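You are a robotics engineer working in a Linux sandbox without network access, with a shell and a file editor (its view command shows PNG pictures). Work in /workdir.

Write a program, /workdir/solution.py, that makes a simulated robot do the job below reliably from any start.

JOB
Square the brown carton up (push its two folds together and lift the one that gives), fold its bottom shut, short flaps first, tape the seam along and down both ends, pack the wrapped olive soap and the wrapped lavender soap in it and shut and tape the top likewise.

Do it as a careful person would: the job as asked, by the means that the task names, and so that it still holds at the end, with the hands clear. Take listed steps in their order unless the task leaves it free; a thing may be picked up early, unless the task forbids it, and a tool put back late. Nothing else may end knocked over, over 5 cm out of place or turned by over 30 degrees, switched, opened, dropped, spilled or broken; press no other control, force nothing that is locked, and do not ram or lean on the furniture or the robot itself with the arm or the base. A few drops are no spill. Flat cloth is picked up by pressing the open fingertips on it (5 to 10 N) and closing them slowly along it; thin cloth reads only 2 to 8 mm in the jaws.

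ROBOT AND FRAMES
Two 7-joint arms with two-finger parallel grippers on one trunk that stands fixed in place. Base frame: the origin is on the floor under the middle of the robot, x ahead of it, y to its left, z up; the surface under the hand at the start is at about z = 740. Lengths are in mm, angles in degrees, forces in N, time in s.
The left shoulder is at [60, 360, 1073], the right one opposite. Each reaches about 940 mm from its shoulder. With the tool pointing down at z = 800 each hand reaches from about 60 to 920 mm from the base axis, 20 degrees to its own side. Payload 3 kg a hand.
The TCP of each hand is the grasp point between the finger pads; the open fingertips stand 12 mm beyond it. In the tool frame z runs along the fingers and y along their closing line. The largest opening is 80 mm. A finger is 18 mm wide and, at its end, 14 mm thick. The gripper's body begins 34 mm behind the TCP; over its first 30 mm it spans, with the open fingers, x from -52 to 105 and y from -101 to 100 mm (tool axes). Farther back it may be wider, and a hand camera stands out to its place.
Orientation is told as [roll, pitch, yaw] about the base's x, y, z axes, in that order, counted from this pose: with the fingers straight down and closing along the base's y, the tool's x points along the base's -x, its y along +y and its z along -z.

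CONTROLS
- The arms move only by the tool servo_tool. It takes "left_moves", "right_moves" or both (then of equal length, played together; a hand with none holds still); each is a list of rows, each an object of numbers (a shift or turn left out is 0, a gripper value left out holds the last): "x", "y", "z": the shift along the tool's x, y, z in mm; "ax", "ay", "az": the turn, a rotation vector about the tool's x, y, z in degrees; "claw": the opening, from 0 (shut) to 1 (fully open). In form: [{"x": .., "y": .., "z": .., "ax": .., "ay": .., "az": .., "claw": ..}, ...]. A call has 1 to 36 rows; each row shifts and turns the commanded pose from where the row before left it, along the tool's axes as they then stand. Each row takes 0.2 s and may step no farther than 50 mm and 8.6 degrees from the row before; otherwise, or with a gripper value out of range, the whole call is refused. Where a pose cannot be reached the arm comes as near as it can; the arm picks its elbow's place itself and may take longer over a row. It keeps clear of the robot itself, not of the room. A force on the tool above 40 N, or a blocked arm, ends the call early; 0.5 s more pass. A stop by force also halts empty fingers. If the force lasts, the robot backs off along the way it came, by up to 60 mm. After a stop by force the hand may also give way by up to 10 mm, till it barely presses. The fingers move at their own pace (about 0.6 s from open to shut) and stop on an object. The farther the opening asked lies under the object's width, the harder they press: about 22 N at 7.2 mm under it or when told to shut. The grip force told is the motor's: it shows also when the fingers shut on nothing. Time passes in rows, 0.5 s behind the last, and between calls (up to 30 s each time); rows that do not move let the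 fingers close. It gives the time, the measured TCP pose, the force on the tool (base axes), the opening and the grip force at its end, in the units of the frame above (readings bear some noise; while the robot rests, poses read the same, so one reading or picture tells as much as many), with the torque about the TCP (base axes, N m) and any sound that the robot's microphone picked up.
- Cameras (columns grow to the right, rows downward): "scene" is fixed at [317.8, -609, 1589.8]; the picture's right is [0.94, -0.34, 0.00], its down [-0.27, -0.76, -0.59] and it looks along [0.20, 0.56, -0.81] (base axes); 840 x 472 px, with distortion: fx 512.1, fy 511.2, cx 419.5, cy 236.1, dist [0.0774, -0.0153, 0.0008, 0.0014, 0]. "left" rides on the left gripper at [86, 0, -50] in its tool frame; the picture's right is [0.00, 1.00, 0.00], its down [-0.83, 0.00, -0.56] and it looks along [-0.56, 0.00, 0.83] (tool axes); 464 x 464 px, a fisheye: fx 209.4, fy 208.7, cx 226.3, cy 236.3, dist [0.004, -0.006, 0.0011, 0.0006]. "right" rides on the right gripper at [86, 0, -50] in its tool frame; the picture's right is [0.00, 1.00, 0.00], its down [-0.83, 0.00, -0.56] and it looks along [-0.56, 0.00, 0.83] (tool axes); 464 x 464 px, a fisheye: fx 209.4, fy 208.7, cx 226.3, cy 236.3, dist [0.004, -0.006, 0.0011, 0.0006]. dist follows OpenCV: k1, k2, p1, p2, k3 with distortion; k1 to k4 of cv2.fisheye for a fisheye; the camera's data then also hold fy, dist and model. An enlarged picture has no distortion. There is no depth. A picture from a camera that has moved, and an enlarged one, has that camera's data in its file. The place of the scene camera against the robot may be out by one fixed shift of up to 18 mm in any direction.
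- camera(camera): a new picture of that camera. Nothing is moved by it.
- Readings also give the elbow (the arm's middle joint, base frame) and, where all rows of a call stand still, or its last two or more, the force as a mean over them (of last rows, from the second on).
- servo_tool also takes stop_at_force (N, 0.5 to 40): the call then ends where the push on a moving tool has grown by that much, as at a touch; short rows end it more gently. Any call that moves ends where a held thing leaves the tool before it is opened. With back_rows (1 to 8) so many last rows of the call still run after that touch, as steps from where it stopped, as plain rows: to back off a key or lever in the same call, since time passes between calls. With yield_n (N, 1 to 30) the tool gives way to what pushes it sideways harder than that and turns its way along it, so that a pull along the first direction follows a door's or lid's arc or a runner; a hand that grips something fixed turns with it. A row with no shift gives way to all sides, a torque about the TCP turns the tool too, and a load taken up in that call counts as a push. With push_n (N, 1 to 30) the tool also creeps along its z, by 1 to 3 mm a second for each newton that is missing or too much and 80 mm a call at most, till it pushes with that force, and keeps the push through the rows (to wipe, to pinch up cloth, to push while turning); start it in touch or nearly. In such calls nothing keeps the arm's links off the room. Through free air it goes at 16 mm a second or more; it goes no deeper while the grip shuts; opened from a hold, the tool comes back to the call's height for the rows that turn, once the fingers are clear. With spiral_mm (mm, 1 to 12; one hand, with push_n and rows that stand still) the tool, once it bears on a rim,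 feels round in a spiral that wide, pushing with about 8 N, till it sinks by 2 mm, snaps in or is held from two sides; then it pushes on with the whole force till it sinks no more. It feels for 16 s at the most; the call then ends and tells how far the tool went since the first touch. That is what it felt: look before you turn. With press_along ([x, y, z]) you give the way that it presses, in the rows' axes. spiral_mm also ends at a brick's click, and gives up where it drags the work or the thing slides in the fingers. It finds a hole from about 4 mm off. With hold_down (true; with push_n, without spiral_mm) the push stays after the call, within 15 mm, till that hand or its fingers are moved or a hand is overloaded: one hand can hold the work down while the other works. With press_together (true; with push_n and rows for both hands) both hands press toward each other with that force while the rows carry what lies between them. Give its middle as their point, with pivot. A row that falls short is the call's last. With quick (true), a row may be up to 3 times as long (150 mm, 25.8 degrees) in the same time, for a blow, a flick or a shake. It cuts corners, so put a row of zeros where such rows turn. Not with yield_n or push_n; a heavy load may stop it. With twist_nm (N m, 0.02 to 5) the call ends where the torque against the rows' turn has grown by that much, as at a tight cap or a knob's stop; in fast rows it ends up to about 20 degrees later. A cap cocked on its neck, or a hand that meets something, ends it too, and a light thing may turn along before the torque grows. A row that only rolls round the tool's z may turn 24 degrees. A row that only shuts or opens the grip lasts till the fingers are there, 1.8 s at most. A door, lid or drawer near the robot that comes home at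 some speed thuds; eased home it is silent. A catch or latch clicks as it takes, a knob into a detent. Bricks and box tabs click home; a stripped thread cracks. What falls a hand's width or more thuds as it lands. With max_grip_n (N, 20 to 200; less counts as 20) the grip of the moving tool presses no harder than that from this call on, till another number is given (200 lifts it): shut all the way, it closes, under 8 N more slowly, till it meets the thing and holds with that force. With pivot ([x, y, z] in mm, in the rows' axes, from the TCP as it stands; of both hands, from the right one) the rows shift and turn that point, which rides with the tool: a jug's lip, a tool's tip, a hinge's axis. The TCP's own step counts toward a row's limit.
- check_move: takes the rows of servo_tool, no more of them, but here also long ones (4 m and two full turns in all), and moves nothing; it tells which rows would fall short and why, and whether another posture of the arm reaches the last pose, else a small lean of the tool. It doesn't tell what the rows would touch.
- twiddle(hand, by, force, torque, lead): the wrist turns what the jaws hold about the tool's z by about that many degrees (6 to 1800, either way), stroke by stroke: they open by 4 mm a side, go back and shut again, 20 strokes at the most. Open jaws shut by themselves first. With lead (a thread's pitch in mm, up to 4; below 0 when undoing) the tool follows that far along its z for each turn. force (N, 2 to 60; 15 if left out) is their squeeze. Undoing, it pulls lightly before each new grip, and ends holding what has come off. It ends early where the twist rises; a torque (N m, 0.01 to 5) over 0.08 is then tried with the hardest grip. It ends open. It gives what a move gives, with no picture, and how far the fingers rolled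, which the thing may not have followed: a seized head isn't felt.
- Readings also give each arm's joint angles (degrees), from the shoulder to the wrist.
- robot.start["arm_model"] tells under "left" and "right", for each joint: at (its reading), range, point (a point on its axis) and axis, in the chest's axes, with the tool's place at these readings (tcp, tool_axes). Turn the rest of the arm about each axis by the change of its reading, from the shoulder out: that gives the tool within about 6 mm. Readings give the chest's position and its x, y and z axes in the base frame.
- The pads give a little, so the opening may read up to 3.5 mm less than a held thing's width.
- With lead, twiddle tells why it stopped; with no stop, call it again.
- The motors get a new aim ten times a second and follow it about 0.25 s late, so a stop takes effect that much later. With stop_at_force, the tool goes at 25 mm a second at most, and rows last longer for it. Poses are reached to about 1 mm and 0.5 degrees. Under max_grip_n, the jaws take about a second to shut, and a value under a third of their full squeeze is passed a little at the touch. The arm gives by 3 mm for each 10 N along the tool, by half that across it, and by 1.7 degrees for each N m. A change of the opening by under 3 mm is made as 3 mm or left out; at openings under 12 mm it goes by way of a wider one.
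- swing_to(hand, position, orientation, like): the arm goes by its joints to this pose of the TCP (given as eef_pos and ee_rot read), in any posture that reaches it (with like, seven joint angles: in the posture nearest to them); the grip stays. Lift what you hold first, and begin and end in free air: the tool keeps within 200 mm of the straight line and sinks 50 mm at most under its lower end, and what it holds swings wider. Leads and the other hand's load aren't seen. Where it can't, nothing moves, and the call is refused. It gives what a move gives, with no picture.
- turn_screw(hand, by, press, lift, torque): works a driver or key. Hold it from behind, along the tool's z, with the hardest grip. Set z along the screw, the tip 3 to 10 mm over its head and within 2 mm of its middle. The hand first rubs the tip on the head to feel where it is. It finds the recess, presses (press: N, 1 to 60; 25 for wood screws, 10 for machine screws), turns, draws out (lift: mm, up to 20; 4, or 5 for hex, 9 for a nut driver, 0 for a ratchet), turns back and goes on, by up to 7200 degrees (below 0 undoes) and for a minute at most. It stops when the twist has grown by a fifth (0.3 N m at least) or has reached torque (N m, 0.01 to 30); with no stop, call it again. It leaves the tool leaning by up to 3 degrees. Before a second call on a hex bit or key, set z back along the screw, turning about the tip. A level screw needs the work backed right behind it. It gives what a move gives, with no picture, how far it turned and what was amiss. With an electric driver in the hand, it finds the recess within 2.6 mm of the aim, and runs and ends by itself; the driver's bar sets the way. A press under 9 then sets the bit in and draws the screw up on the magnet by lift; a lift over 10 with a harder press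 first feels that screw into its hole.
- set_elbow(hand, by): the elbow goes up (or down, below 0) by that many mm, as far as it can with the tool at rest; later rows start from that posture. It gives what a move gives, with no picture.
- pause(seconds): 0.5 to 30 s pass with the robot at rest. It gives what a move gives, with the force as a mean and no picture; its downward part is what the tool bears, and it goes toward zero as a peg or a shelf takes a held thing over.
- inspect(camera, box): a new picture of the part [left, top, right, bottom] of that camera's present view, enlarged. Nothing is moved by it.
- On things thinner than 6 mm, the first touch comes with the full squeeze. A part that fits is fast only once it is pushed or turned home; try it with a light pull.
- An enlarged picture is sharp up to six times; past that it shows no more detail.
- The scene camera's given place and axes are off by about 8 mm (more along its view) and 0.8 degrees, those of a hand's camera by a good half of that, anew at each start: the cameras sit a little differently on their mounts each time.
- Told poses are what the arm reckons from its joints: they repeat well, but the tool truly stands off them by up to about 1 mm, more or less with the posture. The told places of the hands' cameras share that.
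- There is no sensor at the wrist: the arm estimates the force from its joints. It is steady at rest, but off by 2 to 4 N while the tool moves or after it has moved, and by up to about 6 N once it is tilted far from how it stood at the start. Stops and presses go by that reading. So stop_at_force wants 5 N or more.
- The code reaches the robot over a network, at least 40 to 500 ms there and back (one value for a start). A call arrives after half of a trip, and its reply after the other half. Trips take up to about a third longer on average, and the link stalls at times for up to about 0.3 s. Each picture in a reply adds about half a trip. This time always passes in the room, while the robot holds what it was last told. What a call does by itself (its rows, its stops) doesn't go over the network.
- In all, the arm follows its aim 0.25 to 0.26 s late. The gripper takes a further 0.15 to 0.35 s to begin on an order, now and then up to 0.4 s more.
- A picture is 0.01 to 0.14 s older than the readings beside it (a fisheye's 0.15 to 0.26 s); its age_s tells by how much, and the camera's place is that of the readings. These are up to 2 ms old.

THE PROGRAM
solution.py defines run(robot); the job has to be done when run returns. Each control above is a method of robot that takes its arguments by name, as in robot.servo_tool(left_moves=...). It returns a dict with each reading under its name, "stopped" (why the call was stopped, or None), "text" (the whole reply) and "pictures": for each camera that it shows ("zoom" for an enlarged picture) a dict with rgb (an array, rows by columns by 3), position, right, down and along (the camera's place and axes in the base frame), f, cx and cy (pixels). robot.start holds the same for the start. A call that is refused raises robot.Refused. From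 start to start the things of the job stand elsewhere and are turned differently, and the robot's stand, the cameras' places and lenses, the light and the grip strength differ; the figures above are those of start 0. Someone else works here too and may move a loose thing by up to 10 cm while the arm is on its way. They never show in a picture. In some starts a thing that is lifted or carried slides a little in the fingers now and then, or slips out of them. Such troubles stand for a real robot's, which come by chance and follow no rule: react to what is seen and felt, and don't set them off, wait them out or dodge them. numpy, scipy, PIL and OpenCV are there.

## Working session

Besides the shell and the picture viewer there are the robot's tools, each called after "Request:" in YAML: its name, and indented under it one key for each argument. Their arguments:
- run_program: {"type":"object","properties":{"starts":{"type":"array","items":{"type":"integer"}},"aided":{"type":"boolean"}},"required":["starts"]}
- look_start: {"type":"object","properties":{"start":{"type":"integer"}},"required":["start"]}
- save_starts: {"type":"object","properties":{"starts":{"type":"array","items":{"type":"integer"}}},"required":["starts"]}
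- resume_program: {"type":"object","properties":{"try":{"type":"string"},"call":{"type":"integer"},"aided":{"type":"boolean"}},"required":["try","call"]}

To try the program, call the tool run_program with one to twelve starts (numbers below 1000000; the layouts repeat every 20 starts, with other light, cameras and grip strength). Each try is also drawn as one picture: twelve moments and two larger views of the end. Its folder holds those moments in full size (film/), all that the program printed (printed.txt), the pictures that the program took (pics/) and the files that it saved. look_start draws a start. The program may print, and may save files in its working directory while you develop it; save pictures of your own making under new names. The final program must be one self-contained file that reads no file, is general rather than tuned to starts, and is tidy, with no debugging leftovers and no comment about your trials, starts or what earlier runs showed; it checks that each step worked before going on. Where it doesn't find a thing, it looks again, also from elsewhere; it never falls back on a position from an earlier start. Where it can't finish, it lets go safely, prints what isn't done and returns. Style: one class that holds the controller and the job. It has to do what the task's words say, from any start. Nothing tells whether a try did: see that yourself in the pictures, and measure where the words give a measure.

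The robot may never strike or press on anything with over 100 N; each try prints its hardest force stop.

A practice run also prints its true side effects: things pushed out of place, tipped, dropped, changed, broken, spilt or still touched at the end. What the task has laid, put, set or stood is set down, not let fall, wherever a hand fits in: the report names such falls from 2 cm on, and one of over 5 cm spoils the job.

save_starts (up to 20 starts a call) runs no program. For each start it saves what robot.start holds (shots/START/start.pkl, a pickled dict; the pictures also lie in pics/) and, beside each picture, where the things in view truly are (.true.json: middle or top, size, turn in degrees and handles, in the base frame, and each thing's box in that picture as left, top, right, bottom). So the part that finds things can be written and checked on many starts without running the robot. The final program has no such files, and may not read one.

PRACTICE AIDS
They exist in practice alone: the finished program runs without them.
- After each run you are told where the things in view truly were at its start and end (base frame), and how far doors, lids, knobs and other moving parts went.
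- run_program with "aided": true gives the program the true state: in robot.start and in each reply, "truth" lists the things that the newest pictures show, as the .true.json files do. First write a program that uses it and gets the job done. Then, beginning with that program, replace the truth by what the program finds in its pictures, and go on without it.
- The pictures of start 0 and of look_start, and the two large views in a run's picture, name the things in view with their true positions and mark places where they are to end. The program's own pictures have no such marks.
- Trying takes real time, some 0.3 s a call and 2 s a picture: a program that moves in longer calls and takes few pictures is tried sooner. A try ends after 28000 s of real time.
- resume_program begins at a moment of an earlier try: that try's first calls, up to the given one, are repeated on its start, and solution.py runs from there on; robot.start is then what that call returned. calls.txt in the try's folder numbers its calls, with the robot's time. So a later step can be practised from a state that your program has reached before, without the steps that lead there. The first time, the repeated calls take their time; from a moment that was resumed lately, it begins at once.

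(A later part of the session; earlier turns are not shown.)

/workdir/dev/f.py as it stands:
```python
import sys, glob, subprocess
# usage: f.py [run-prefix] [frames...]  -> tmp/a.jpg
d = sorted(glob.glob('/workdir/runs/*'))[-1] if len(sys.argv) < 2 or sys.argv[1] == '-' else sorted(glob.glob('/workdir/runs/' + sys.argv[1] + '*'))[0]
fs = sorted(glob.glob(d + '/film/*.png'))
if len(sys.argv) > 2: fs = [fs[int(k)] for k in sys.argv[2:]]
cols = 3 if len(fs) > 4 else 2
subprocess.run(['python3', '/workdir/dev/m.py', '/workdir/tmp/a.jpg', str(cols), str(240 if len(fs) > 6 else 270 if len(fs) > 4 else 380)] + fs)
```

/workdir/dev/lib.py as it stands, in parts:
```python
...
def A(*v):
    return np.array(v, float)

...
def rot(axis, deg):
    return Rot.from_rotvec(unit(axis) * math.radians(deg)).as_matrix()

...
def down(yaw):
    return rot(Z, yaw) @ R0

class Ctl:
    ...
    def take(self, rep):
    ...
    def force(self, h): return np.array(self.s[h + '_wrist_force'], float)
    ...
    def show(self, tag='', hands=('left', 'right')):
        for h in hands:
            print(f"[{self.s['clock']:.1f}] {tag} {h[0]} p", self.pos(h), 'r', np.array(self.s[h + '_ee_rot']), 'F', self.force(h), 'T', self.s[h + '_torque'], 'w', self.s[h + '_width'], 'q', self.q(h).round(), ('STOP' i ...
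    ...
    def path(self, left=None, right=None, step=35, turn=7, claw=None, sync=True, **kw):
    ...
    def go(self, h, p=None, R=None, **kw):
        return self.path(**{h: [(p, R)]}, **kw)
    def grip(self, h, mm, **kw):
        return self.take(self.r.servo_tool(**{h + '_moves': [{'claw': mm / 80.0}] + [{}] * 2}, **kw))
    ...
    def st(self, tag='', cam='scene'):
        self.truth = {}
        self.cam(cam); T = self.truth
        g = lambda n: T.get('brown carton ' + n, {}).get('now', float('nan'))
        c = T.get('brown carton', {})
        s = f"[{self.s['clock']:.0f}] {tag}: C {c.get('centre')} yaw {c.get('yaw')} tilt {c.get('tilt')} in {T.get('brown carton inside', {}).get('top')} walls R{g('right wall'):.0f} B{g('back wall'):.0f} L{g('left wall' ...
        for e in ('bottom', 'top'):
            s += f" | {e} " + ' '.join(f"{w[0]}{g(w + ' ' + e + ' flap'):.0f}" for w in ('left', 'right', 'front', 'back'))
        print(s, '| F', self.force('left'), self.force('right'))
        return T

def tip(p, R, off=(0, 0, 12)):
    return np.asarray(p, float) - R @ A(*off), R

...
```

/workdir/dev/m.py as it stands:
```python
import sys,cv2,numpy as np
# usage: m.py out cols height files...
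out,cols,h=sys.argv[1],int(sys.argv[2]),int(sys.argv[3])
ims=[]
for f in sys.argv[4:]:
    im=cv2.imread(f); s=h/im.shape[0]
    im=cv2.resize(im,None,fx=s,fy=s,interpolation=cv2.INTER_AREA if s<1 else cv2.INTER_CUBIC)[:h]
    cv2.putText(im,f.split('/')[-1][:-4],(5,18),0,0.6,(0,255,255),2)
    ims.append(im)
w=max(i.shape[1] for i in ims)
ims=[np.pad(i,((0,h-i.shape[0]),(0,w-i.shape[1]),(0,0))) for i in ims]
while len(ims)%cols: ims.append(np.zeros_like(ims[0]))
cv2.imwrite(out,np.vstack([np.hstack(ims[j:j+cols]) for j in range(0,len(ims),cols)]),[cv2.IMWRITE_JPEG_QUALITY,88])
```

View /workdir/tmp/a.jpg

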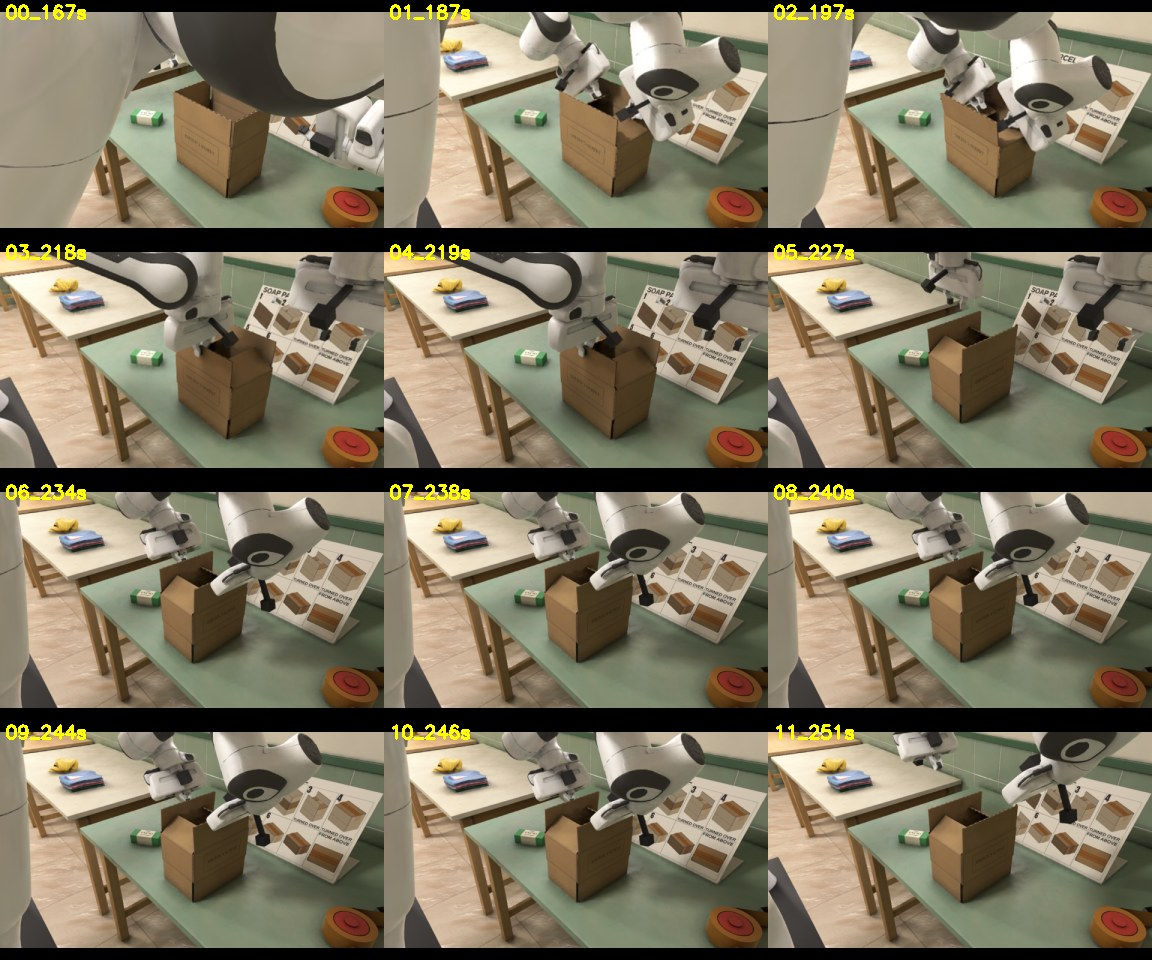

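```bash
cd /workdir
cat > dev/e1.py <<'EOF'
def run(robot):
    c = Ctl(robot)
    O = A(615.5, -128, 917)
    c.path(left=[(A(600, 100, 1130), down(-45))], right=[(A(600, -420, 1100), down(45))], claw=0.5)
    G = A(692, -128, 980)
    c.go('left', G + Z * 80, down(-90))
    c.go('left', G, step=15)
    c.grip('left', 0)
    O2 = A(600, -40, 917)
    ws = [(O + (O2 - O) * a / 90 + rot(Z, a) @ (G - O), down(a - 90)) for a in range(6, 91, 6)]
    c.path(left=ws, step=15); c.st('yawed')
    O = O2; H = O + Y * 76.5; G, RG = ws[-1]
    def out(a): return H + rot(X, -a) @ (G - H), rot(X, -a) @ RG
    for a in (20, 45, 65):
        c.path(left=[out(b) for b in np.linspace(a - 20, a, 5)[1:]], sync=False); c.st(f'out {a}')
    c.show()
    c.grip('right', 0)
    R = down(90)
    def at(sg, e, z): return tip(O + A(sg * e, 38, z - 4), R)
    for sg in (1, -1):
        c.path(right=[at(sg, 145, 130)]); c.path(right=[at(sg, 145, 58)], step=15)
        c.path(right=[at(sg, 127, 55), at(sg, 108, 52), at(sg, 88, 40), at(sg, 75, 22), at(sg, 70, 2)], step=8, stop_at_force=15); c.st('90')
        for z in (-15, -25, -30, -35):
            c.path(right=[at(sg, 70, z)], step=5, stop_at_force=12); c.st(f'z {z}')
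            if c.s['stopped']: break
        c.path(right=[at(sg, 70, 130)], step=20); c.st('released')
EOF
sed -i "s/        self.cam(cam); T = self.truth/        stopped = self.s.get('stopped'); self.cam(cam); T = self.truth; self.s['stopped'] = stopped/" dev/lib.py
cat dev/lib.py dev/e1.py > solution.py
```

```text
(no output)
```

Request:
resume_program:
  try: "015_start3"
  call: 80
  aided: true

```text
start 3: the program ran to its end; ended at 231 s after 48 calls; force stops 0; side effects: parcel is still touched; parcel back bottom is still touched; parcel front top is still touched; picture: runs/018_start3/film.png
truly, at the start (base frame, mm): brown carton middle [635.0, -75.0, 742.0], turned -90.0 degrees; wrapped olive soap middle [596.0, 251.0, 760.0], turned 125.0 degrees; brown carton inside top [590.0, -75.0, 818.0], turned -90.0 degrees; wrapped lavender soap middle [749.0, 149.0, 760.0], turned -112.0 degrees; brown carton back bottom flap middle [546.0, -225.0, 751.0], turned to 0.0 degrees (shut 90.0, open 0.0); brown carton back wall middle [635.0, -225.0, 751.0], turned to 178.0 degrees (shut 90.0, open 0.0); brown carton right bottom flap middle [550.0, -260.0, 744.0], turned to -0.0 degrees (shut 90.0, open 0.0); brown carton right wall middle [635.0, -260.0, 744.0], turned to 2.0 degrees (shut 90.0, open 0.0); brown carton front bottom flap middle [546.0, -75.0, 742.0], turned to 0.0 degrees (shut 90.0, open 0.0); brown carton back top flap middle [724.0, -225.0, 751.0], turned to 0.0 degrees (shut 90.0, open 0.0); brown carton left bottom flap middle [550.0, -40.0, 748.0], turned to 0.0 degrees (shut 90.0, open 0.0); brown carton left wall middle [635.0, -40.0, 748.0], turned to 2.0 degrees (shut 90.0, open 0.0); brown carton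 right top flap middle [720.0, -260.0, 744.0], turned to -0.0 degrees (shut 90.0, open 0.0); brown carton front top flap middle [724.0, -75.0, 742.0], turned to 0.0 degrees (shut 90.0, open 0.0); brown carton left top flap middle [720.0, -40.0, 748.0], turned to 0.0 degrees (shut 90.0, open 0.0); red tape gun middle [689.0, -486.0, 769.0], turned 10.0 degrees
truly, at the end (base frame, mm): brown carton middle [572.0, -26.0, 1040.0], turned -15.0 degrees; wrapped olive soap middle [596.0, 251.0, 760.0], turned 125.0 degrees; brown carton inside top [584.0, 36.0, 978.0], turned -15.0 degrees; wrapped lavender soap middle [749.0, 149.0, 760.0], turned -112.0 degrees; brown carton back bottom flap middle [601.0, 93.0, 926.0], turned to 16.9 degrees (shut 90.0, open 0.0); brown carton front top flap middle [553.0, -84.0, 990.0], turned to 56.1 degrees (shut 90.0, open 0.0); brown carton left top flap middle [444.0, -56.0, 951.0], turned to -1.4 degrees (shut 90.0, open 0.0); brown carton back wall middle [578.0, 15.0, 892.0], turned to 92.4 degrees (shut 90.0, open 0.0); brown carton back top flap middle [554.0, -67.0, 867.0], turned to -1.3 degrees (shut 90.0, open 0.0); brown carton left bottom flap middle [489.0, 101.0, 996.0], turned to 0.0 degrees (shut 90.0, open 0.0); brown carton right top flap middle [660.0, -113.0, 935.0], turned to -0.0 degrees (shut 90.0, open 0.0); brown carton front bottom flap middle [595.0, 56.0, 1063.0], turned to 0.2 degrees (shut 90.0, open 0.0); brown carton left wall middle [467.0, 23.0, 974.0], turned to 87.6 degrees (shut 90.0, open 0.0); brown carton right wall middle [683.0, -34.0, 958.0], turned to 87.6 degrees (shut 90.0, open 0.0)
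truly, parts that move: brown carton back bottom flap turns from 90 (shut) to 0 (open) degrees: 0 at the start, -3.7 to 16.9 on the way, 16.9 at the end; brown carton back wall turns from 90 (shut) to 0 (open) degrees: 178 at the start, 91.3 to 178 on the way, 92.4 at the end; brown carton right bottom flap turns from 90 (shut) to 0 (open) degrees: -0 at the start, -0 to -0 on the way, 0 at the end; brown carton right wall turns from 90 (shut) to 0 (open) degrees: 2 at the start, 2 to 88.7 on the way, 87.6 at the end; brown carton front bottom flap turns from 90 (shut) to 0 (open) degrees: 0 at the start, 0 to 0.2 on the way, 0.2 at the end; brown carton back top flap turns from 90 (shut) to 0 (open) degrees: 0 at the start, -1.4 to 0 on the way, -1.3 at the end; brown carton left bottom flap turns from 90 (shut) to 0 (open) degrees: 0 at the start, 0 to 0 on the way, 0 at the end; brown carton left wall turns from 90 (shut) to 0 (open) degrees: 2 at the start, 2 to 88.7 on the way, 87.6 at the end
1: joint 7 at its end (1 is at the shoulder); short by 17.0 mm and 6.0 degrees)
[209] released: C [571.0, -82.0, 1022.0] yaw 0.0 tilt 150 in [571.0, -6.0, 978.0] walls R80 B100 L80 | bottom l0 r0 f0 b-4 | top l0 r-0 f1 b-1 | F [0.3 0.2 0.5] [-0.8 -1.4  0.7]
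   >> right hand out of reach, approached as far as the arm can: row 1 (row 1: joint 7 at its end (1 is at the shoulder); short by 21.0 mm and 6.0 degrees)
   >> right hand out of reach, approached as far as the arm can: row 1 (row 1: joint 7 at its end (1 is at the shoulder); short by 13.0 mm and 4.0 degrees)
   >> right hand out of reach, approached as far as the arm can: row 1 (row 1: joint 7 at its end (1 is at the shoulder); short by 6.0 mm and 2.0 degrees)
   >> right hand out of reach, approached as far as the arm can: row 1 (row 1: joint 7 at its end (1 is at the shoulder); short by 5.0 mm and 2.0 degrees)
[214] 90: C [571.0, -83.0, 1022.0] yaw 0.0 tilt 150 in [571.0, -6.0, 978.0] walls R80 B100 L80 | bottom l0 r0 f0 b-4 | top l0 r-0 f1 b-1 | F [ 0.5 -0.7  0.6] [-0.9 -3.9  2.2]
   >> right hand out of reach, approached as far as the arm can: row 2 (row 2: joint 7 at its end (1 is at the shoulder); short by 3.0 mm and 1.0 degrees)
   >> right hand out of reach, approached as far as the arm can: row 2 (row 2: joint 7 at its end (1 is at the shoulder); short by 3.0 mm and 1.0 degrees)
[217] z -15: C [571.0, -83.0, 1022.0] yaw 0.0 tilt 150 in [571.0, -6.0, 978.0] walls R80 B100 L80 | bottom l0 r0 f0 b-4 | top l0 r-0 f1 b-1 | F [ 2.1 -0.8  2.5] [-1.8 -2.2  0.2]
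   >> right hand out of reach, approached as far as the arm can: row 3 (row 3: joint 7 at its end (1 is at the shoulder); short by 6.0 mm and 2.0 degrees)
[225] z -25: C [551.0, -69.0, 1022.0] yaw -1.0 tilt 153 in [552.0, 5.0, 974.0] walls R72 B108 L72 | bottom l0 r0 f0 b0 | top l-3 r-0 f18 b-1 | F [2.9 5.9 2.1] [-1.3 -8.8  1.1]
   stopped: stopped in row 11 (right hand): the force on the tool changed by as much as was asked; the
[229] z -30: C [560.0, -59.0, 1022.0] yaw -8.0 tilt 152 in [568.0, 16.0, 975.0] walls R80 B100 L80 | bottom l0 r0 f0 b1 | top l-6 r-0 f45 b-1 | F [3.3 6.7 1.4] [-0.4 -8.1  2.1]
   >> right hand out of reach, approached as far as the arm can: row 3 (row 3: joint 5, 6 at its end (1 is at the shoulder); short by 14.0 mm and 3.0 degrees)
[231] released: C [572.0, -26.0, 1040.0] yaw -15.0 tilt 164 in [583.0, 37.0, 978.0] walls R88 B92 L88 | bottom l0 r0 f0 b17 | top l-1 r-0 f56 b-1 | F [ 4.7 15.  -1.8] [ -3.2 -15.2   8. ]
```

```bash
cd /workdir && python3 dev/f.py -; head -c 1200 runs/018_start3/printed.txt
```

```text
   >> right hand out of reach, approached as far as the arm can: row 4 (row 4: joint 7 at its end (1 is at the shoulder); short by 4.0 mm and 7.0 degrees)
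   >> left hand out of reach, approached as far as the arm can: row 7 (row 7: the arm is stretched; short by 14.0 mm and 3.0 degrees)
[180] yawed: C [572.0, -115.0, 867.0] yaw 0.0 tilt 90 in [573.0, -38.0, 911.0] walls R80 B100 L80 | bottom l0 r0 f0 b-0 | top l0 r-0 f1 b-0 | F [0.4 1.  3.6] [-1.  -2.7  1.4]
[182] out 20: C [573.0, -123.0, 911.0] yaw 0.0 tilt 107 in [573.0, -36.0, 932.0] walls R80 B100 L80 | bottom l0 r0 f0 b-2 | top l0 r-0 f1 b-1 | F [ 0.4 -0.4  1.1] [-0.9 -2.7  0.9]
[184] out 45: C [571.0, -111.0, 976.0] yaw -1.0 tilt 130 in [571.0, -24.0, 960.0] walls R80 B100 L80 | bottom l0 r0 f0 b-4 | top l0 r-0 f1 b-1 | F [ 1.1 -0.9  1.9] [-0.3 -1.9  1.4]
[187] out 65: C [571.0, -83.0, 1022.0] yaw 0.0 tilt 150 in [571.0, -6.0, 978.0] walls R80 B100 L80 | bottom l0 r0 f0 b-4 | top l0 r-0 f1 b-1 | F [ 1.3 -0.9  1.6] [-0.1 -2.   1.2]
[186.6]  l p [600.2  94.  944.5] r [-64.8  -0.5   0.1] F [ 1.3 -0.9  1.6] T [0.26, 0.09, -0.03] w 3.2 q [-12.  23.  27. 122.  76.  55. -46.] 
[186.6]  r p [ 627.7 -361.8 1030.4] r [-86.   11.6 167
```

View /workdir/tmp/a.jpg

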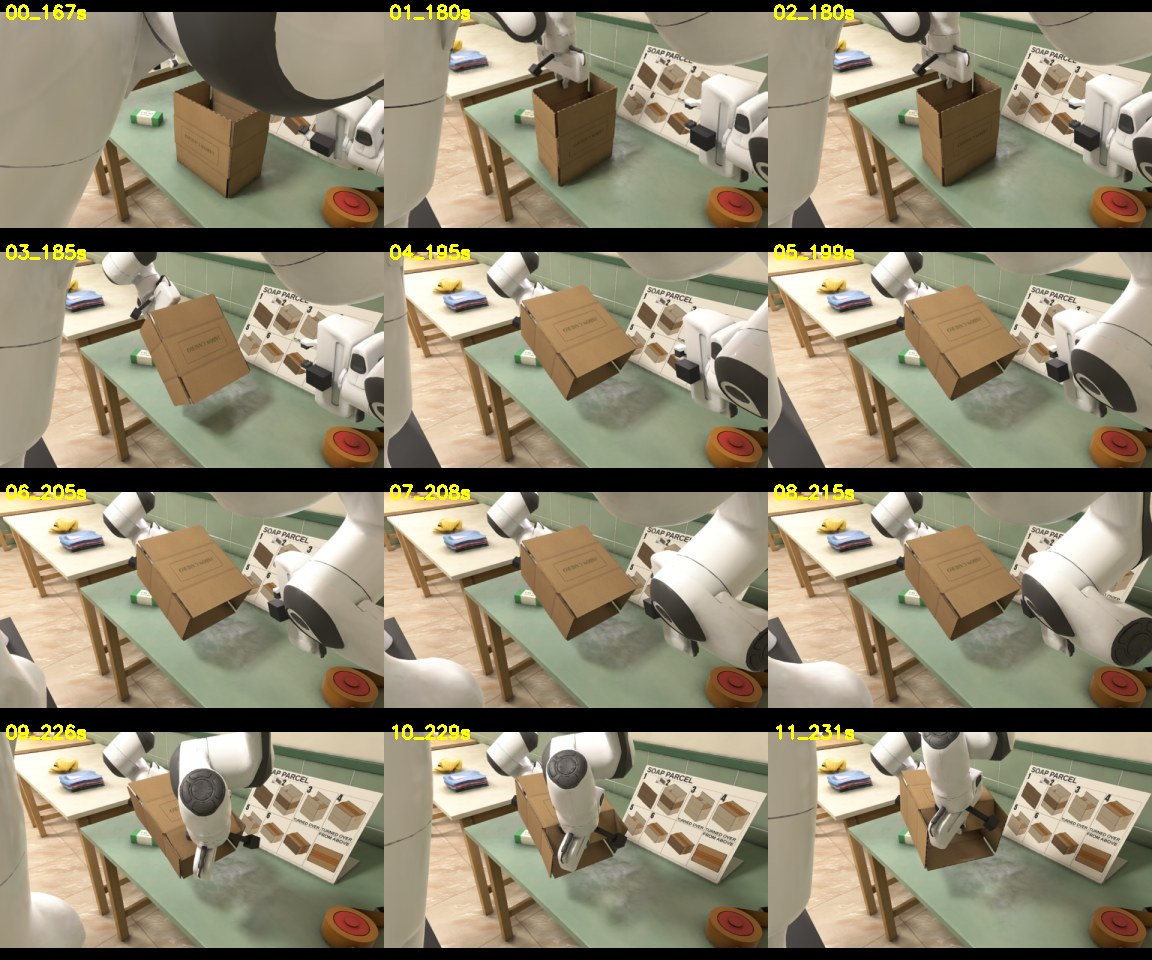

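```bash
cd /workdir
tail -1 runs/017_start3/calls.txt
cat > dev/e1.py <<'EOF'
def run(robot):
    c = Ctl(robot)
    O = A(622, -60, 917)
    def hands(e, z, t, x=0):
        return tip(O + A(x, e, z), rot(X, -t) @ down(-90)), tip(O + A(x, -e, z), rot(X, t) @ down(90))
    def both(ws, **kw): return c.path(left=[w[0] for w in ws], right=[w[1] for w in ws], **kw)
    both([hands(130, 130, 20), hands(55, 120, 20)], claw=0); c.show()
    both([hands(55, 46, 20)], step=15); c.st('in')
    def arc(g, rad=46):
        s, k = math.sin(math.radians(g)), math.cos(math.radians(g))
        return 75 + rad * s - 9, rad * k + 4 * s
    for a0, a1 in ((0, 10), (10, 20), (20, 45), (45, 70), (70, 85)):
        both([hands(*arc(a), 20) for a in np.linspace(a0, a1, 5)], step=8, sync=False); c.st(f'g{a1}')
    both([hands(*arc(a), 20) for a in np.linspace(85, 20, 5)] + [hands(90, 130, 20)], step=12); c.st('released')
    c.path(left=[(A(600, 250, 1100), down(-90))], right=[tip(O + A(0, 26, 110), down(90))], claw=1); c.show()
    c.path(right=[tip(O + A(0, 26, -8), down(90))], step=10, stop_at_force=25); c.st('z-8')
    c.take(robot.pause(seconds=25)); c.st('held')
    c.path(right=[tip(O + A(0, 26, 60), down(90))], step=10); c.st('released')
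    for z in (-25, -40, -50, -58):
        c.path(right=[tip(O + A(0, 26, z), down(90))], step=10, stop_at_force=25); c.st(f'z{z}')
        if c.s['stopped']: break
    c.path(right=[tip(O + A(0, 26, 110), down(90))], step=10); c.st('released')
EOF
cat dev/lib.py dev/e1.py > solution.py
```

```text
132 251.0 s camera
```

Request:
resume_program:
  try: "017_start3"
  call: 132
  aided: true

```text
start 3: the program ran to its end; ended at 327 s after 32 calls; force stops 0; side effects: none; picture: runs/019_start3/film.png
truly, at the start (base frame, mm): brown carton middle [635.0, -75.0, 742.0], turned -90.0 degrees; wrapped olive soap middle [596.0, 251.0, 760.0], turned 125.0 degrees; brown carton inside top [590.0, -75.0, 818.0], turned -90.0 degrees; wrapped lavender soap middle [749.0, 149.0, 760.0], turned -112.0 degrees; brown carton back bottom flap middle [546.0, -225.0, 751.0], turned to 0.0 degrees (shut 90.0, open 0.0); brown carton back wall middle [635.0, -225.0, 751.0], turned to 178.0 degrees (shut 90.0, open 0.0); brown carton right bottom flap middle [550.0, -260.0, 744.0], turned to -0.0 degrees (shut 90.0, open 0.0); brown carton right wall middle [635.0, -260.0, 744.0], turned to 2.0 degrees (shut 90.0, open 0.0); brown carton front bottom flap middle [546.0, -75.0, 742.0], turned to 0.0 degrees (shut 90.0, open 0.0); brown carton back top flap middle [724.0, -225.0, 751.0], turned to 0.0 degrees (shut 90.0, open 0.0); brown carton left bottom flap middle [550.0, -40.0, 748.0], turned to 0.0 degrees (shut 90.0, open 0.0); brown carton left wall middle [635.0, -40.0, 748.0], turned to 2.0 degrees (shut 90.0, open 0.0); brown carton right top flap middle [720.0, -260.0, 744.0], turned to -0.0 degrees (shut 90.0, open 0.0); brown carton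 front top flap middle [724.0, -75.0, 742.0], turned to 0.0 degrees (shut 90.0, open 0.0); brown carton left top flap middle [720.0, -40.0, 748.0], turned to 0.0 degrees (shut 90.0, open 0.0); red tape gun middle [689.0, -486.0, 769.0], turned 10.0 degrees
truly, at the end (base frame, mm): brown carton middle [603.0, 19.0, 866.0], turned -178.0 degrees; wrapped olive soap middle [596.0, 251.0, 760.0], turned 125.0 degrees; brown carton inside top [605.0, -58.0, 911.0], turned -178.0 degrees; wrapped lavender soap middle [749.0, 149.0, 760.0], turned -112.0 degrees; brown carton front bottom flap middle [603.0, 45.0, 945.0], turned to -42.1 degrees (shut 90.0, open 0.0); brown carton left bottom flap middle [678.0, -55.0, 921.0], turned to 78.8 degrees (shut 90.0, open 0.0); brown carton right bottom flap middle [528.0, -61.0, 926.0], turned to 70.9 degrees (shut 90.0, open 0.0); brown carton back bottom flap middle [604.0, -160.0, 946.0], turned to -41.5 degrees (shut 90.0, open 0.0); brown carton left wall middle [715.0, -55.0, 866.0], turned to 88.3 degrees (shut 90.0, open 0.0); brown carton back wall middle [603.0, -135.0, 866.0], turned to 91.7 degrees (shut 90.0, open 0.0); brown carton right wall middle [492.0, -61.0, 866.0], turned to 88.3 degrees (shut 90.0, open 0.0); brown carton front top flap middle [603.0, 18.0, 778.0], turned to 1.3 degrees (shut 90.0, open 0.0); brown carton left top flap middle [715.0, -55.0, 782.0], turned to 0.0 degrees (shut 90.0, open 0.0); brown carton back top flap middle [603.0, -134.0, 778.0], turned to 0.7 degrees (shut 90.0, open 0.0); brown carton right top flap middle [492.0, -61.0, 782.0], turned to -0.0 degrees (shut 90.0, open 0.0); leaflet middle [994.0, -150.0, 873.0], turned -90.0 degrees
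truly, parts that move: brown carton back bottom flap turns from 90 (shut) to 0 (open) degrees: 0 at the start, -80 to 4.6 on the way, -41.5 at the end; brown carton back wall turns from 90 (shut) to 0 (open) degrees: 178 at the start, 90.1 to 178 on the way, 91.7 at the end; brown carton right bottom flap turns from 90 (shut) to 0 (open) degrees: -0 at the start, -0 to 122.2 on the way, 70.9 at the end; brown carton right wall turns from 90 (shut) to 0 (open) degrees: 2 at the start, 2 to 89.9 on the way, 88.3 at the end; brown carton front bottom flap turns from 90 (shut) to 0 (open) degrees: 0 at the start, -81.7 to 4.8 on the way, -42.1 at the end; brown carton back top flap turns from 90 (shut) to 0 (open) degrees: 0 at the start, 0 to 0.9 on the way, 0.7 at the end; brown carton left bottom flap turns from 90 (shut) to 0 (open) degrees: 0 at the start, 0 to 137.6 on the way, 78.8 at the end; brown carton left wall turns from 90 (shut) to 0 (open) degrees: 2 at the start, 2 to 89.9 on the way, 88.3 at the end
[ 1.  -5.4  1.1] [-0.1  6.1 -0.9]
[262] g45: C [622.0, 16.0, 866.0] yaw -180.0 tilt 90 in [623.0, -61.0, 911.0] walls R89 B91 L89 | bottom l58 r56 f-41 b-37 | top l0 r-0 f1 b1 | F [-1.2 -6.9  4.9] [-0.9  9.4  4.3]
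[265] g70: C [622.0, 16.0, 866.0] yaw -180.0 tilt 90 in [623.0, -60.0, 911.0] walls R89 B91 L89 | bottom l58 r56 f-66 b-65 | top l0 r-0 f1 b1 | F [-1.8 -4.   7. ] [-1.   5.8  6.7]
[267] g85: C [623.0, 16.0, 866.0] yaw -180.0 tilt 90 in [624.0, -61.0, 911.0] walls R89 B91 L89 | bottom l58 r56 f-82 b-80 | top l0 r-0 f1 b1 | F [-2.2  0.8  7.5] [-3.1  0.8  8. ]
[272] released: C [624.0, 16.0, 866.0] yaw -180.0 tilt 90 in [624.0, -61.0, 911.0] walls R88 B92 L88 | bottom l58 r56 f-42 b-42 | top l0 r-0 f1 b1 | F [0.4 0.4 0.3] [-0.2 -0.7  0.4]
[275.7]  l p [ 600.2  249.7 1100.6] r [  0.1   0.  -90.3] F [-1.1  0.3  0. ] T [-0.01, -0.38, 0.2] w 79.8 q [ 45.  -1. -33. 115.  -0.  66. -78.] 
[275.7]  r p [ 622.5  -34.4 1039.2] r [ 0.2  0.2 90.1] F [0.  1.4 0.3] T [-0.1, -0.12, -0.07] w 80.0 q [ 15.  20.  17.  97.  -6.  64. -56.] 
[281] z-8: C [622.0, 17.0, 866.0] yaw -180.0 tilt 90 in [623.0, -60.0, 911.0] walls R88 B92 L88 | bottom l93 r94 f-42 b-42 | top l0 r-0 f1 b1 | F [-1.4  0.3 -0.3] [-0.4  1.9  5.1]
[308] held: C [622.0, 17.0, 866.0] yaw -180.0 tilt 90 in [623.0, -60.0, 911.0] walls R88 B92 L88 | bottom l93 r94 f-42 b-42 | top l0 r-0 f1 b1 | F [-1.3 -0.1 -0.2] [0.  2.1 5. ]
[311] released: C [622.0, 17.0, 866.0] yaw -180.0 tilt 90 in [623.0, -60.0, 911.0] walls R88 B92 L88 | bottom l58 r56 f-42 b-42 | top l0 r-0 f1 b1 | F [-1.3 -0.3 -0.1] [ 0.4  1.1 -0.8]
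[316] z-25: C [616.0, 17.0, 866.0] yaw -179.0 tilt 90 in [617.0, -59.0, 911.0] walls R88 B92 L88 | bottom l111 r107 f-42 b-42 | top l0 r-0 f1 b0 | F [-0.5  0.3  0.1] [ 1.1 -0.9  5.6]
[318] z-40: C [616.0, 17.0, 866.0] yaw -179.0 tilt 90 in [617.0, -59.0, 911.0] walls R88 B92 L88 | bottom l127 r120 f-42 b-42 | top l0 r-0 f1 b0 | F [-0.4  0.4  0.1] [0.7 0.  5.9]
[320] z-50: C [616.0, 17.0, 866.0] yaw -179.0 tilt 90 in [617.0, -60.0, 911.0] walls R88 B92 L88 | bottom l135 r122 f-42 b-42 | top l0 r-0 f1 b1 | F [-0.4  0.6  0.2] [ 1.6 -0.4  5.7]
[321] z-58: C [616.0, 19.0, 866.0] yaw -179.0 tilt 90 in [617.0, -58.0, 911.0] walls R88 B92 L88 | bottom l138 r122 f-42 b-42 | top l0 r-0 f2 b1 | F [-0.3  0.2  0.1] [ 0.2 -1.6  8.3]
[326] released: C [603.0, 19.0, 866.0] yaw -178.0 tilt 90 in [605.0, -58.0, 911.0] walls R88 B92 L88 | bottom l79 r71 f-42 b-42 | top l0 r-0 f1 b1 | F [-0.3  0.3  0. ] [-0.5 -0.3 -0.7]
```

```bash
cd /workdir && python3 dev/f.py -; head -c 1000 runs/019_start3/printed.txt
```

```text
[253.2]  l p [ 622.    -1.8 1048.1] r [ -0.1 -20.  -90.1] F [0.  0.4 0.5] T [0.04, 0.08, 0.06] w 0.0 q [ 54.  19. -28. 101.  33.  56. -79.] 
[253.2]  r p [ 622.4 -118.8 1047.7] r [  0.  -19.7  89.7] F [-0.4 -0.9 -0.2] T [0.16, -0.15, 0.03] w 0.0 q [  3.  10.  16. 113.  20.  53. -82.] 
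[255] in: C [623.0, 17.0, 866.0] yaw -180.0 tilt 90 in [624.0, -60.0, 911.0] walls R89 B91 L89 | bottom l58 r56 f-2 b-1 | top l0 r-0 f1 b1 | F [ 0.4 -0.8  2.6] [-0.2  0.2  0.4]
[258] g10: C [622.0, 17.0, 867.0] yaw -180.0 tilt 90 in [623.0, -60.0, 911.0] walls R89 B91 L89 | bottom l58 r56 f-14 b-14 | top l0 r-0 f1 b1 | F [-0.8 -5.2  0.1] [ 0.4  6.3 -0.5]
[260] g20: C [622.0, 16.0, 867.0] yaw -180.0 tilt 90 in [623.0, -61.0, 912.0] walls R89 B91 L89 | bottom l58 r56 f-20 b-19 | top l0 r-0 f1 b1 | F [ 1.  -5.4  1.1] [-0.1  6.1 -0.9]
[262] g45: C [622.0, 16.0, 866.0] yaw -180.0 tilt 90 in [623.0, -61.0, 911.0] walls R89 B91 L89 | bottom l58 r56 f-41 b-37 | top l0 r-0 f1 b1 | F [-1.2 -6.9  4.9] [-0.9  9.4  4.
```

View /workdir/tmp/a.jpg

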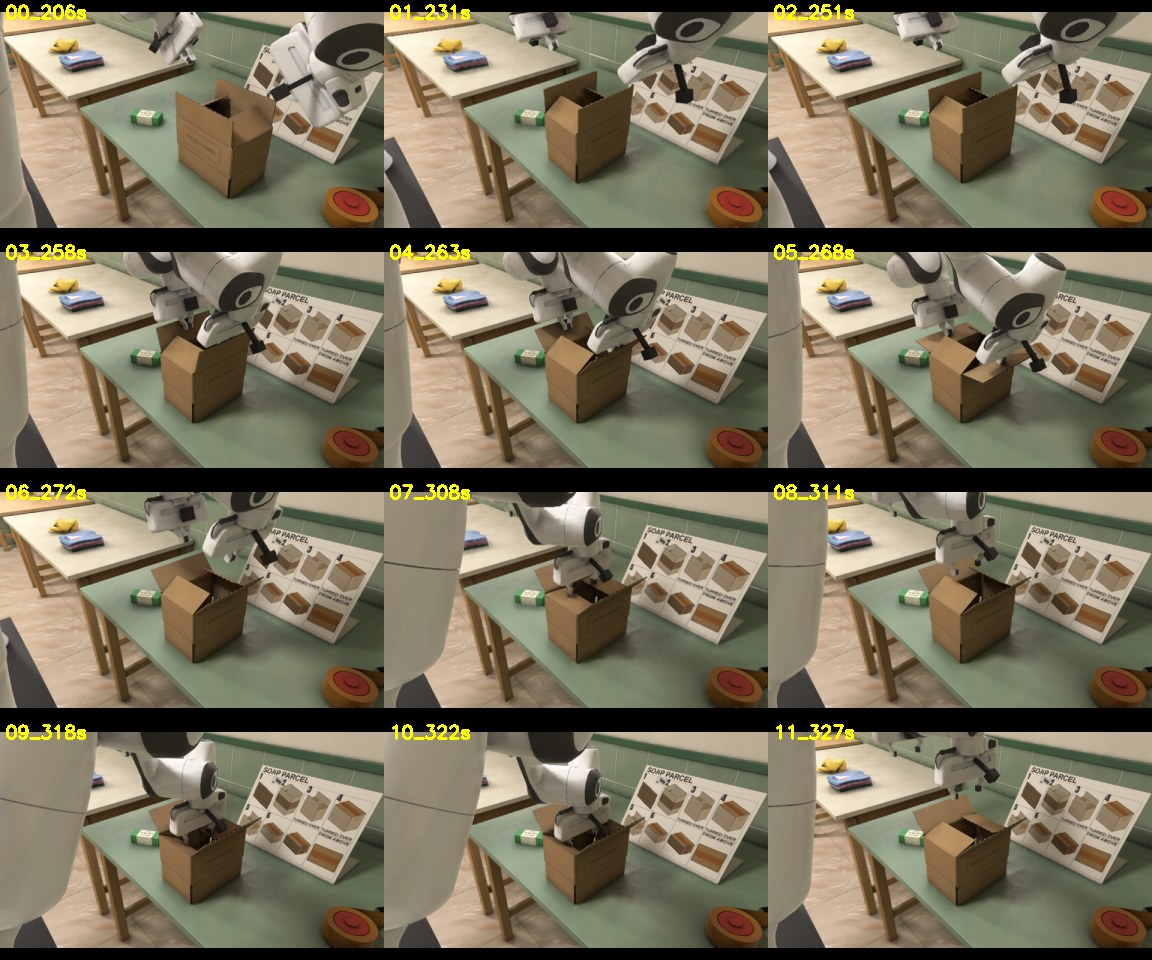

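```bash
cd /workdir
tail -1 runs/019_start3/calls.txt
cat > dev/e1.py <<'EOF'
def run(robot):
    c = Ctl(robot)
    O = A(603.5, -58, 917); K = rot(Z, 1.5)
    def hands(e, z, t, x=0):
        return tip(O + K @ A(x, e, z), K @ rot(X, -t) @ down(-90)), tip(O + K @ A(x, -e, z), K @ rot(X, t) @ down(90))
    def both(ws, **kw): return c.path(left=[w[0] for w in ws], right=[w[1] for w in ws], **kw)
    def arc(a, rad=55):
        s, k = math.sin(math.radians(a)), math.cos(math.radians(a))
        return 76 - rad * s + 9 * k, rad * k + 9 * s
    both([hands(170, 130, 40), hands(170, 35, 40)], claw=0); c.st('out')
    for a0, a1 in ((-60, -20), (-20, 5), (5, 15), (15, 25), (25, 35)):
        both([hands(*arc(a), 40) for a in np.linspace(a0, a1, 5)], step=6, sync=False); c.st(f'a{a1}')
        if abs(c.force('left')[1]) > 18: break
    both([hands(*arc(a), 40) for a in np.linspace(a1, -50, 5)] + [hands(170, 130, 40)], step=12); c.st('released')
    both([hands(130, 130, 20), hands(55, 120, 20), hands(55, 46, 20)]); 
    def arc(g, rad=46):
        s, k = math.sin(math.radians(g)), math.cos(math.radians(g))
        return 75 + rad * s - 9, rad * k + 4 * s
    both([hands(*arc(a), 20) for a in np.linspace(0, 85, 15)], step=8, sync=False)
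    both([hands(*arc(a), 20) for a in np.linspace(85, 20, 5)] + [hands(90, 130, 20)], step=12); T = c.st('spread')
    O = A(*T['brown carton inside']['top'][:2], 917) - K @ X
    c.path(left=[(A(600, 250, 1100), down(-90))], right=[tip(O + A(0, 26, 110), down(90))], claw=1)
    R = K @ down(90)
    for sg in (1, -1):
        c.path(right=[tip(O + K @ A(sg * 100, 28, 60), R)], claw=0.8)
        c.path(right=[tip(O + K @ A(sg * 100, 28, -36), R)], step=8, stop_at_force=25); c.st('down')
        for w in (44, 34, 26, 20):
            c.path(right=[tip(O + K @ A(sg * (114 - w / 2), 28, -36), R)] * 4, claw=w / 80); c.st(f'w {w}'); print(c.s['right_width'], c.s['right_grip_force'])
        c.path(right=[tip(O + K @ A(sg * 100, 28, -36), R)] * 4, claw=0.8)
        c.path(right=[tip(O + K @ A(sg * 100, 28, 60), R)], step=10); c.st('released')
EOF
cat dev/lib.py dev/e1.py > solution.py
```

```text
164 326.4 s camera
```

Request:
resume_program:
  try: "019_start3"
  call: 164
  aided: true

```text
start 3: the program ran to its end; ended at 401 s after 45 calls; force stops 1, the hardest at 50 N; side effects: none; picture: runs/020_start3/film.png
truly, at the start (base frame, mm): brown carton middle [635.0, -75.0, 742.0], turned -90.0 degrees; wrapped olive soap middle [596.0, 251.0, 760.0], turned 125.0 degrees; brown carton inside top [590.0, -75.0, 818.0], turned -90.0 degrees; wrapped lavender soap middle [749.0, 149.0, 760.0], turned -112.0 degrees; brown carton back bottom flap middle [546.0, -225.0, 751.0], turned to 0.0 degrees (shut 90.0, open 0.0); brown carton back wall middle [635.0, -225.0, 751.0], turned to 178.0 degrees (shut 90.0, open 0.0); brown carton right bottom flap middle [550.0, -260.0, 744.0], turned to -0.0 degrees (shut 90.0, open 0.0); brown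 carton right wall middle [635.0, -260.0, 744.0], turned to 2.0 degrees (shut 90.0, open 0.0); brown carton front bottom flap middle [546.0, -75.0, 742.0], turned to 0.0 degrees (shut 90.0, open 0.0); brown carton back top flap middle [724.0, -225.0, 751.0], turned to 0.0 degrees (shut 90.0, open 0.0); brown carton left bottom flap middle [550.0, -40.0, 748.0], turned to 0.0 degrees (shut 90.0, open 0.0); brown carton left wall middle [635.0, -40.0, 748.0], turned to 2.0 degrees (shut 90.0, open 0.0); brown carton right top flap middle [720.0, -260.0, 744.0], turned to -0.0 degrees (shut 90.0, open 0.0); brown carton front top flap middle [724.0, -75.0, 742.0], turned to 0.0 degrees (shut 90.0, open 0.0); brown carton left top flap middle [720.0, -40.0, 748.0], turned to 0.0 degrees (shut 90.0, open 0.0); red tape gun middle [689.0, -486.0, 769.0], turned 10.0 degrees
truly, at the end (base frame, mm): brown carton middle [604.0, 25.0, 866.0], turned -175.0 degrees; wrapped olive soap middle [596.0, 251.0, 760.0], turned 125.0 degrees; brown carton inside top [611.0, -52.0, 911.0], turned -175.0 degrees; wrapped lavender soap middle [749.0, 149.0, 760.0], turned -112.0 degrees; brown carton right bottom flap middle [534.0, -60.0, 911.0], turned to 92.8 degrees (shut 90.0, open 0.0); brown carton front bottom flap middle [602.0, 49.0, 946.0], turned to -39.8 degrees (shut 90.0, open 0.0); brown carton right wall middle [496.0, -61.0, 866.0], turned to 87.4 degrees (shut 90.0, open 0.0); brown carton back bottom flap middle [613.0, -153.0, 947.0], turned to -39.1 degrees (shut 90.0, open 0.0); brown carton left bottom flap middle [681.0, -44.0, 914.0], turned to 89.1 degrees (shut 90.0, open 0.0); brown carton back wall middle [611.0, -129.0, 866.0], turned to 92.6 degrees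 (shut 90.0, open 0.0); brown carton right top flap middle [496.0, -61.0, 782.0], turned to -0.0 degrees (shut 90.0, open 0.0); brown carton front top flap middle [604.0, 24.0, 778.0], turned to 0.9 degrees (shut 90.0, open 0.0); brown carton left wall middle [719.0, -43.0, 866.0], turned to 87.4 degrees (shut 90.0, open 0.0); brown carton back top flap middle [611.0, -128.0, 778.0], turned to 1.0 degrees (shut 90.0, open 0.0); brown carton left top flap middle [719.0, -43.0, 782.0], turned to 0.0 degrees (shut 90.0, open 0.0)
truly, parts that move: brown carton back bottom flap turns from 90 (shut) to 0 (open) degrees: 0 at the start, -81.8 to 6.7 on the way, -39.1 at the end; brown carton back wall turns from 90 (shut) to 0 (open) degrees: 178 at the start, 89.4 to 178 on the way, 92.6 at the end; brown carton right bottom flap turns from 90 (shut) to 0 (open) degrees: -0 at the start, -0 to 151.9 on the way, 92.8 at the end; brown carton right wall turns from 90 (shut) to 0 (open) degrees: 2 at the start, 2 to 90.6 on the way, 87.4 at the end; brown carton front bottom flap turns from 90 (shut) to 0 (open) degrees: 0 at the start, -81.7 to 11 on the way, -39.8 at the end; brown carton back top flap turns from 90 (shut) to 0 (open) degrees: 0 at the start, 0 to 1.4 on the way, 1 at the end; brown carton left bottom flap turns from 90 (shut) to 0 (open) degrees: 0 at the start, 0 to 152.1 on the way, 89.1 at the end; brown carton left wall turns from 90 (shut) to 0 (open) degrees: 2 at the start, 2 to 90.6 on the way, 87.4 at the end
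 r71 f10 b6 | top l0 r-0 f1 b1 | F [-0.6  3.5  1.7] [ 2.1 -5.1 -2.2]
[356] spread: C [615.0, 21.0, 866.0] yaw -178.0 tilt 90 in [617.0, -56.0, 911.0] walls R85 B95 L85 | bottom l78 r70 f-40 b-39 | top l0 r-0 f1 b1 | F [-0.7 -0.2  0.9] [ 0.9 -2.  -1.9]
[365] down: C [617.0, 25.0, 866.0] yaw 179.0 tilt 90 in [617.0, -52.0, 911.0] walls R87 B93 Lnan | bottom l128 r70 f-40 b-39 | top l0 r-0 f1 b1 | F [0.7 0.9 0. ] [-0.8  0.1  2.4]
[367] w 44: C [618.0, 24.0, 866.0] yaw 179.0 tilt 90 in [617.0, -53.0, 911.0] walls R88 B92 Lnan | bottom l129 r70 f-40 b-39 | top l0 r-0 f1 b1 | F [ 0.6  0.9 -0.4] [1.5 0.6 1.2]
44.4 1.7
[370] w 34: C [615.0, 23.0, 866.0] yaw -180.0 tilt 90 in [615.0, -54.0, 911.0] walls R89 B91 Lnan | bottom l138 r70 f-40 b-39 | top l0 r-0 f1 b1 | F [ 0.   0.9 -0.1] [-0.1  0.9  0.4]
33.1 1.8
[372] w 26: C [614.0, 22.0, 866.0] yaw -179.0 tilt 90 in [615.0, -55.0, 911.0] walls R91 B89 L91 | bottom l146 r70 f-40 b-39 | top l0 r-0 f1 b1 | F [ 0.2  1.  -0.2] [-0.2  1.3  0.3]
25.3 2.9
[374] w 20: C [615.0, 21.0, 866.0] yaw -179.0 tilt 90 in [616.0, -56.0, 911.0] walls R90 B90 L90 | bottom l152 r70 f-40 b-39 | top l0 r-0 f1 b1 | F [ 0.1  1.2 -0.3] [-0.7  0.2  0.7]
20.5 3.4
[379] released: C [623.0, 20.0, 866.0] yaw -179.0 tilt 90 in [624.0, -56.0, 911.0] walls R88 B92 L88 | bottom l89 r70 f-40 b-39 | top l0 r-0 f1 b1 | F [ 0.2  1.2 -0.4] [ 2.5  0.2 -0.7]
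[387] down: C [621.0, 21.0, 866.0] yaw -179.0 tilt 90 in [623.0, -56.0, 911.0] walls R88 B92 L88 | bottom l89 r131 f-40 b-39 | top l0 r-0 f1 b1 | F [-0.4  0.8  0.5] [2.5 2.  2.4]
[389] w 44: C [615.0, 22.0, 866.0] yaw -177.0 tilt 90 in [619.0, -55.0, 911.0] walls R88 B92 L88 | bottom l89 r131 f-40 b-39 | top l0 r-0 f1 b1 | F [-0.4  0.7  0.4] [0.6 0.7 1.2]
42.6 2.2
[391] w 34: C [614.0, 24.0, 866.0] yaw -177.0 tilt 90 in [619.0, -53.0, 911.0] walls R88 B92 L88 | bottom l89 r138 f-40 b-39 | top l0 r-0 f1 b1 | F [-0.7  0.6  0.3] [ 3.2  0.3 -1.9]
33.6 1.8
[393] w 26: C [614.0, 25.0, 866.0] yaw -176.0 tilt 90 in [620.0, -52.0, 911.0] walls R88 B92 L88 | bottom l89 r147 f-40 b-39 | top l0 r-0 f1 b1 | F [-0.8  0.3  0.3] [ 3.2  1.  -1.5]
24.6 3.9
[396] w 20: C [613.0, 25.0, 866.0] yaw -176.0 tilt 90 in [618.0, -52.0, 911.0] walls R87 B93 L87 | bottom l89 r152 f-40 b-39 | top l0 r-0 f1 b1 | F [-0.8  1.  -0.3] [ 2.2  0.8 -1.3]
20.7 3.1
[400] released: C [604.0, 25.0, 866.0] yaw -175.0 tilt 90 in [611.0, -52.0, 911.0] walls R87 B93 L87 | bottom l89 r93 f-40 b-39 | top l0 r-0 f1 b1 | F [-0.8  0.5 -0.2] [1.5 0.2 0.5]
```

```bash
cd /workdir && cat > dev/p.sh <<'EOF'
#!/bin/sh
# compact view of the last run's printed output: p.sh [first-n-lines]
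d=$(ls -d /workdir/runs/* | tail -1)
head -${1:-200} $d/printed.txt | sed -E 's/\.0([],])/\1/g; s/ +/ /g' | cut -c1-230
EOF
chmod +x dev/p.sh; dev/p.sh 14
```

```text
[330] out: C [603, 19, 866] yaw -178.0 tilt 90 in [605, -58, 911] walls R88 B92 L88 | bottom l79 r71 f-42 b-42 | top l0 r-0 f1 b1 | F [1.4 0.2 0.6] [-1. -0.6 0.6]
[335] a-20: C [608, 19, 887] yaw -178.0 tilt 89 in [609, -57, 932] walls R84 B96 L84 | bottom l79 r71 f-27 b-30 | top l0 r-0 f1 b1 | F [1.5 1.4 0.2] [ 0.9 -2.3 0. ]
[338] a5: C [611, 18, 889] yaw 177.0 tilt 89 in None walls R88 B92 Lnan | bottom l79 r71 f6 b4 | top l0 r-0 f1 b1 | F [0.2 5. 0.1] [ 1.9 -5.3 -1. ]
[340] a15: C [613, 19, 889] yaw 176.0 tilt 89 in None walls R89 B91 Lnan | bottom l79 r71 f11 b6 | top l0 r-0 f1 b1 | F [-1. 17.8 1.1] [ 2.2 -19.1 -0.7]
[342] a25: C [616, 18, 887] yaw 176.0 tilt 88 in None walls R89 B91 Lnan | bottom l79 r71 f11 b7 | top l0 r-0 f1 b1 | F [-1.8 35.5 1.2] [ 3.4 -35.3 -0.8]
 stopped: stopped in row 2 (left hand): the force on the tool passed its limit at 50 N (the readings
[344] released: C [615, 18, 886] yaw 177.0 tilt 88 in None walls R89 B91 Lnan | bottom l79 r71 f10 b6 | top l0 r-0 f1 b1 | F [-0.6 3.5 1.7] [ 2.1 -5.1 -2.2]
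[356] spread: C [615, 21, 866] yaw -178.0 tilt 90 in [617, -56, 911] walls R85 B95 L85 | bottom l78 r70 f-40 b-39 | top l0 r-0 f1 b1 | F [-0.7 -0.2 0.9] [ 0.9 -2. -1.9]
[365] down: C [617, 25, 866] yaw 179.0 tilt 90 in [617, -52, 911] walls R87 B93 Lnan | bottom l128 r70 f-40 b-39 | top l0 r-0 f1 b1 | F [0.7 0.9 0. ] [-0.8 0.1 2.4]
[367] w 44: C [618, 24, 866] yaw 179.0 tilt 90 in [617, -53, 911] walls R88 B92 Lnan | bottom l129 r70 f-40 b-39 | top l0 r-0 f1 b1 | F [ 0.6 0.9 -0.4] [1.5 0.6 1.2]
44.4 1.7
[370] w 34: C [615, 23, 866] yaw -180.0 tilt 90 in [615, -54, 911] walls R89 B91 Lnan | bottom l138 r70 f-40 b-39 | top l0 r-0 f1 b1 | F [ 0. 0.9 -0.1] [-0.1 0.9 0.4]
33.1 1.8
[372] w 26: C [614, 22, 866] yaw -179.0 tilt 90 in [615, -55, 911] walls R91 B89 L91 | bottom l146 r70 f-40 b-39 | top l0 r-0 f1 b1 | F [ 0.2 1. -0.2] [-0.2 1.3 0.3]
```

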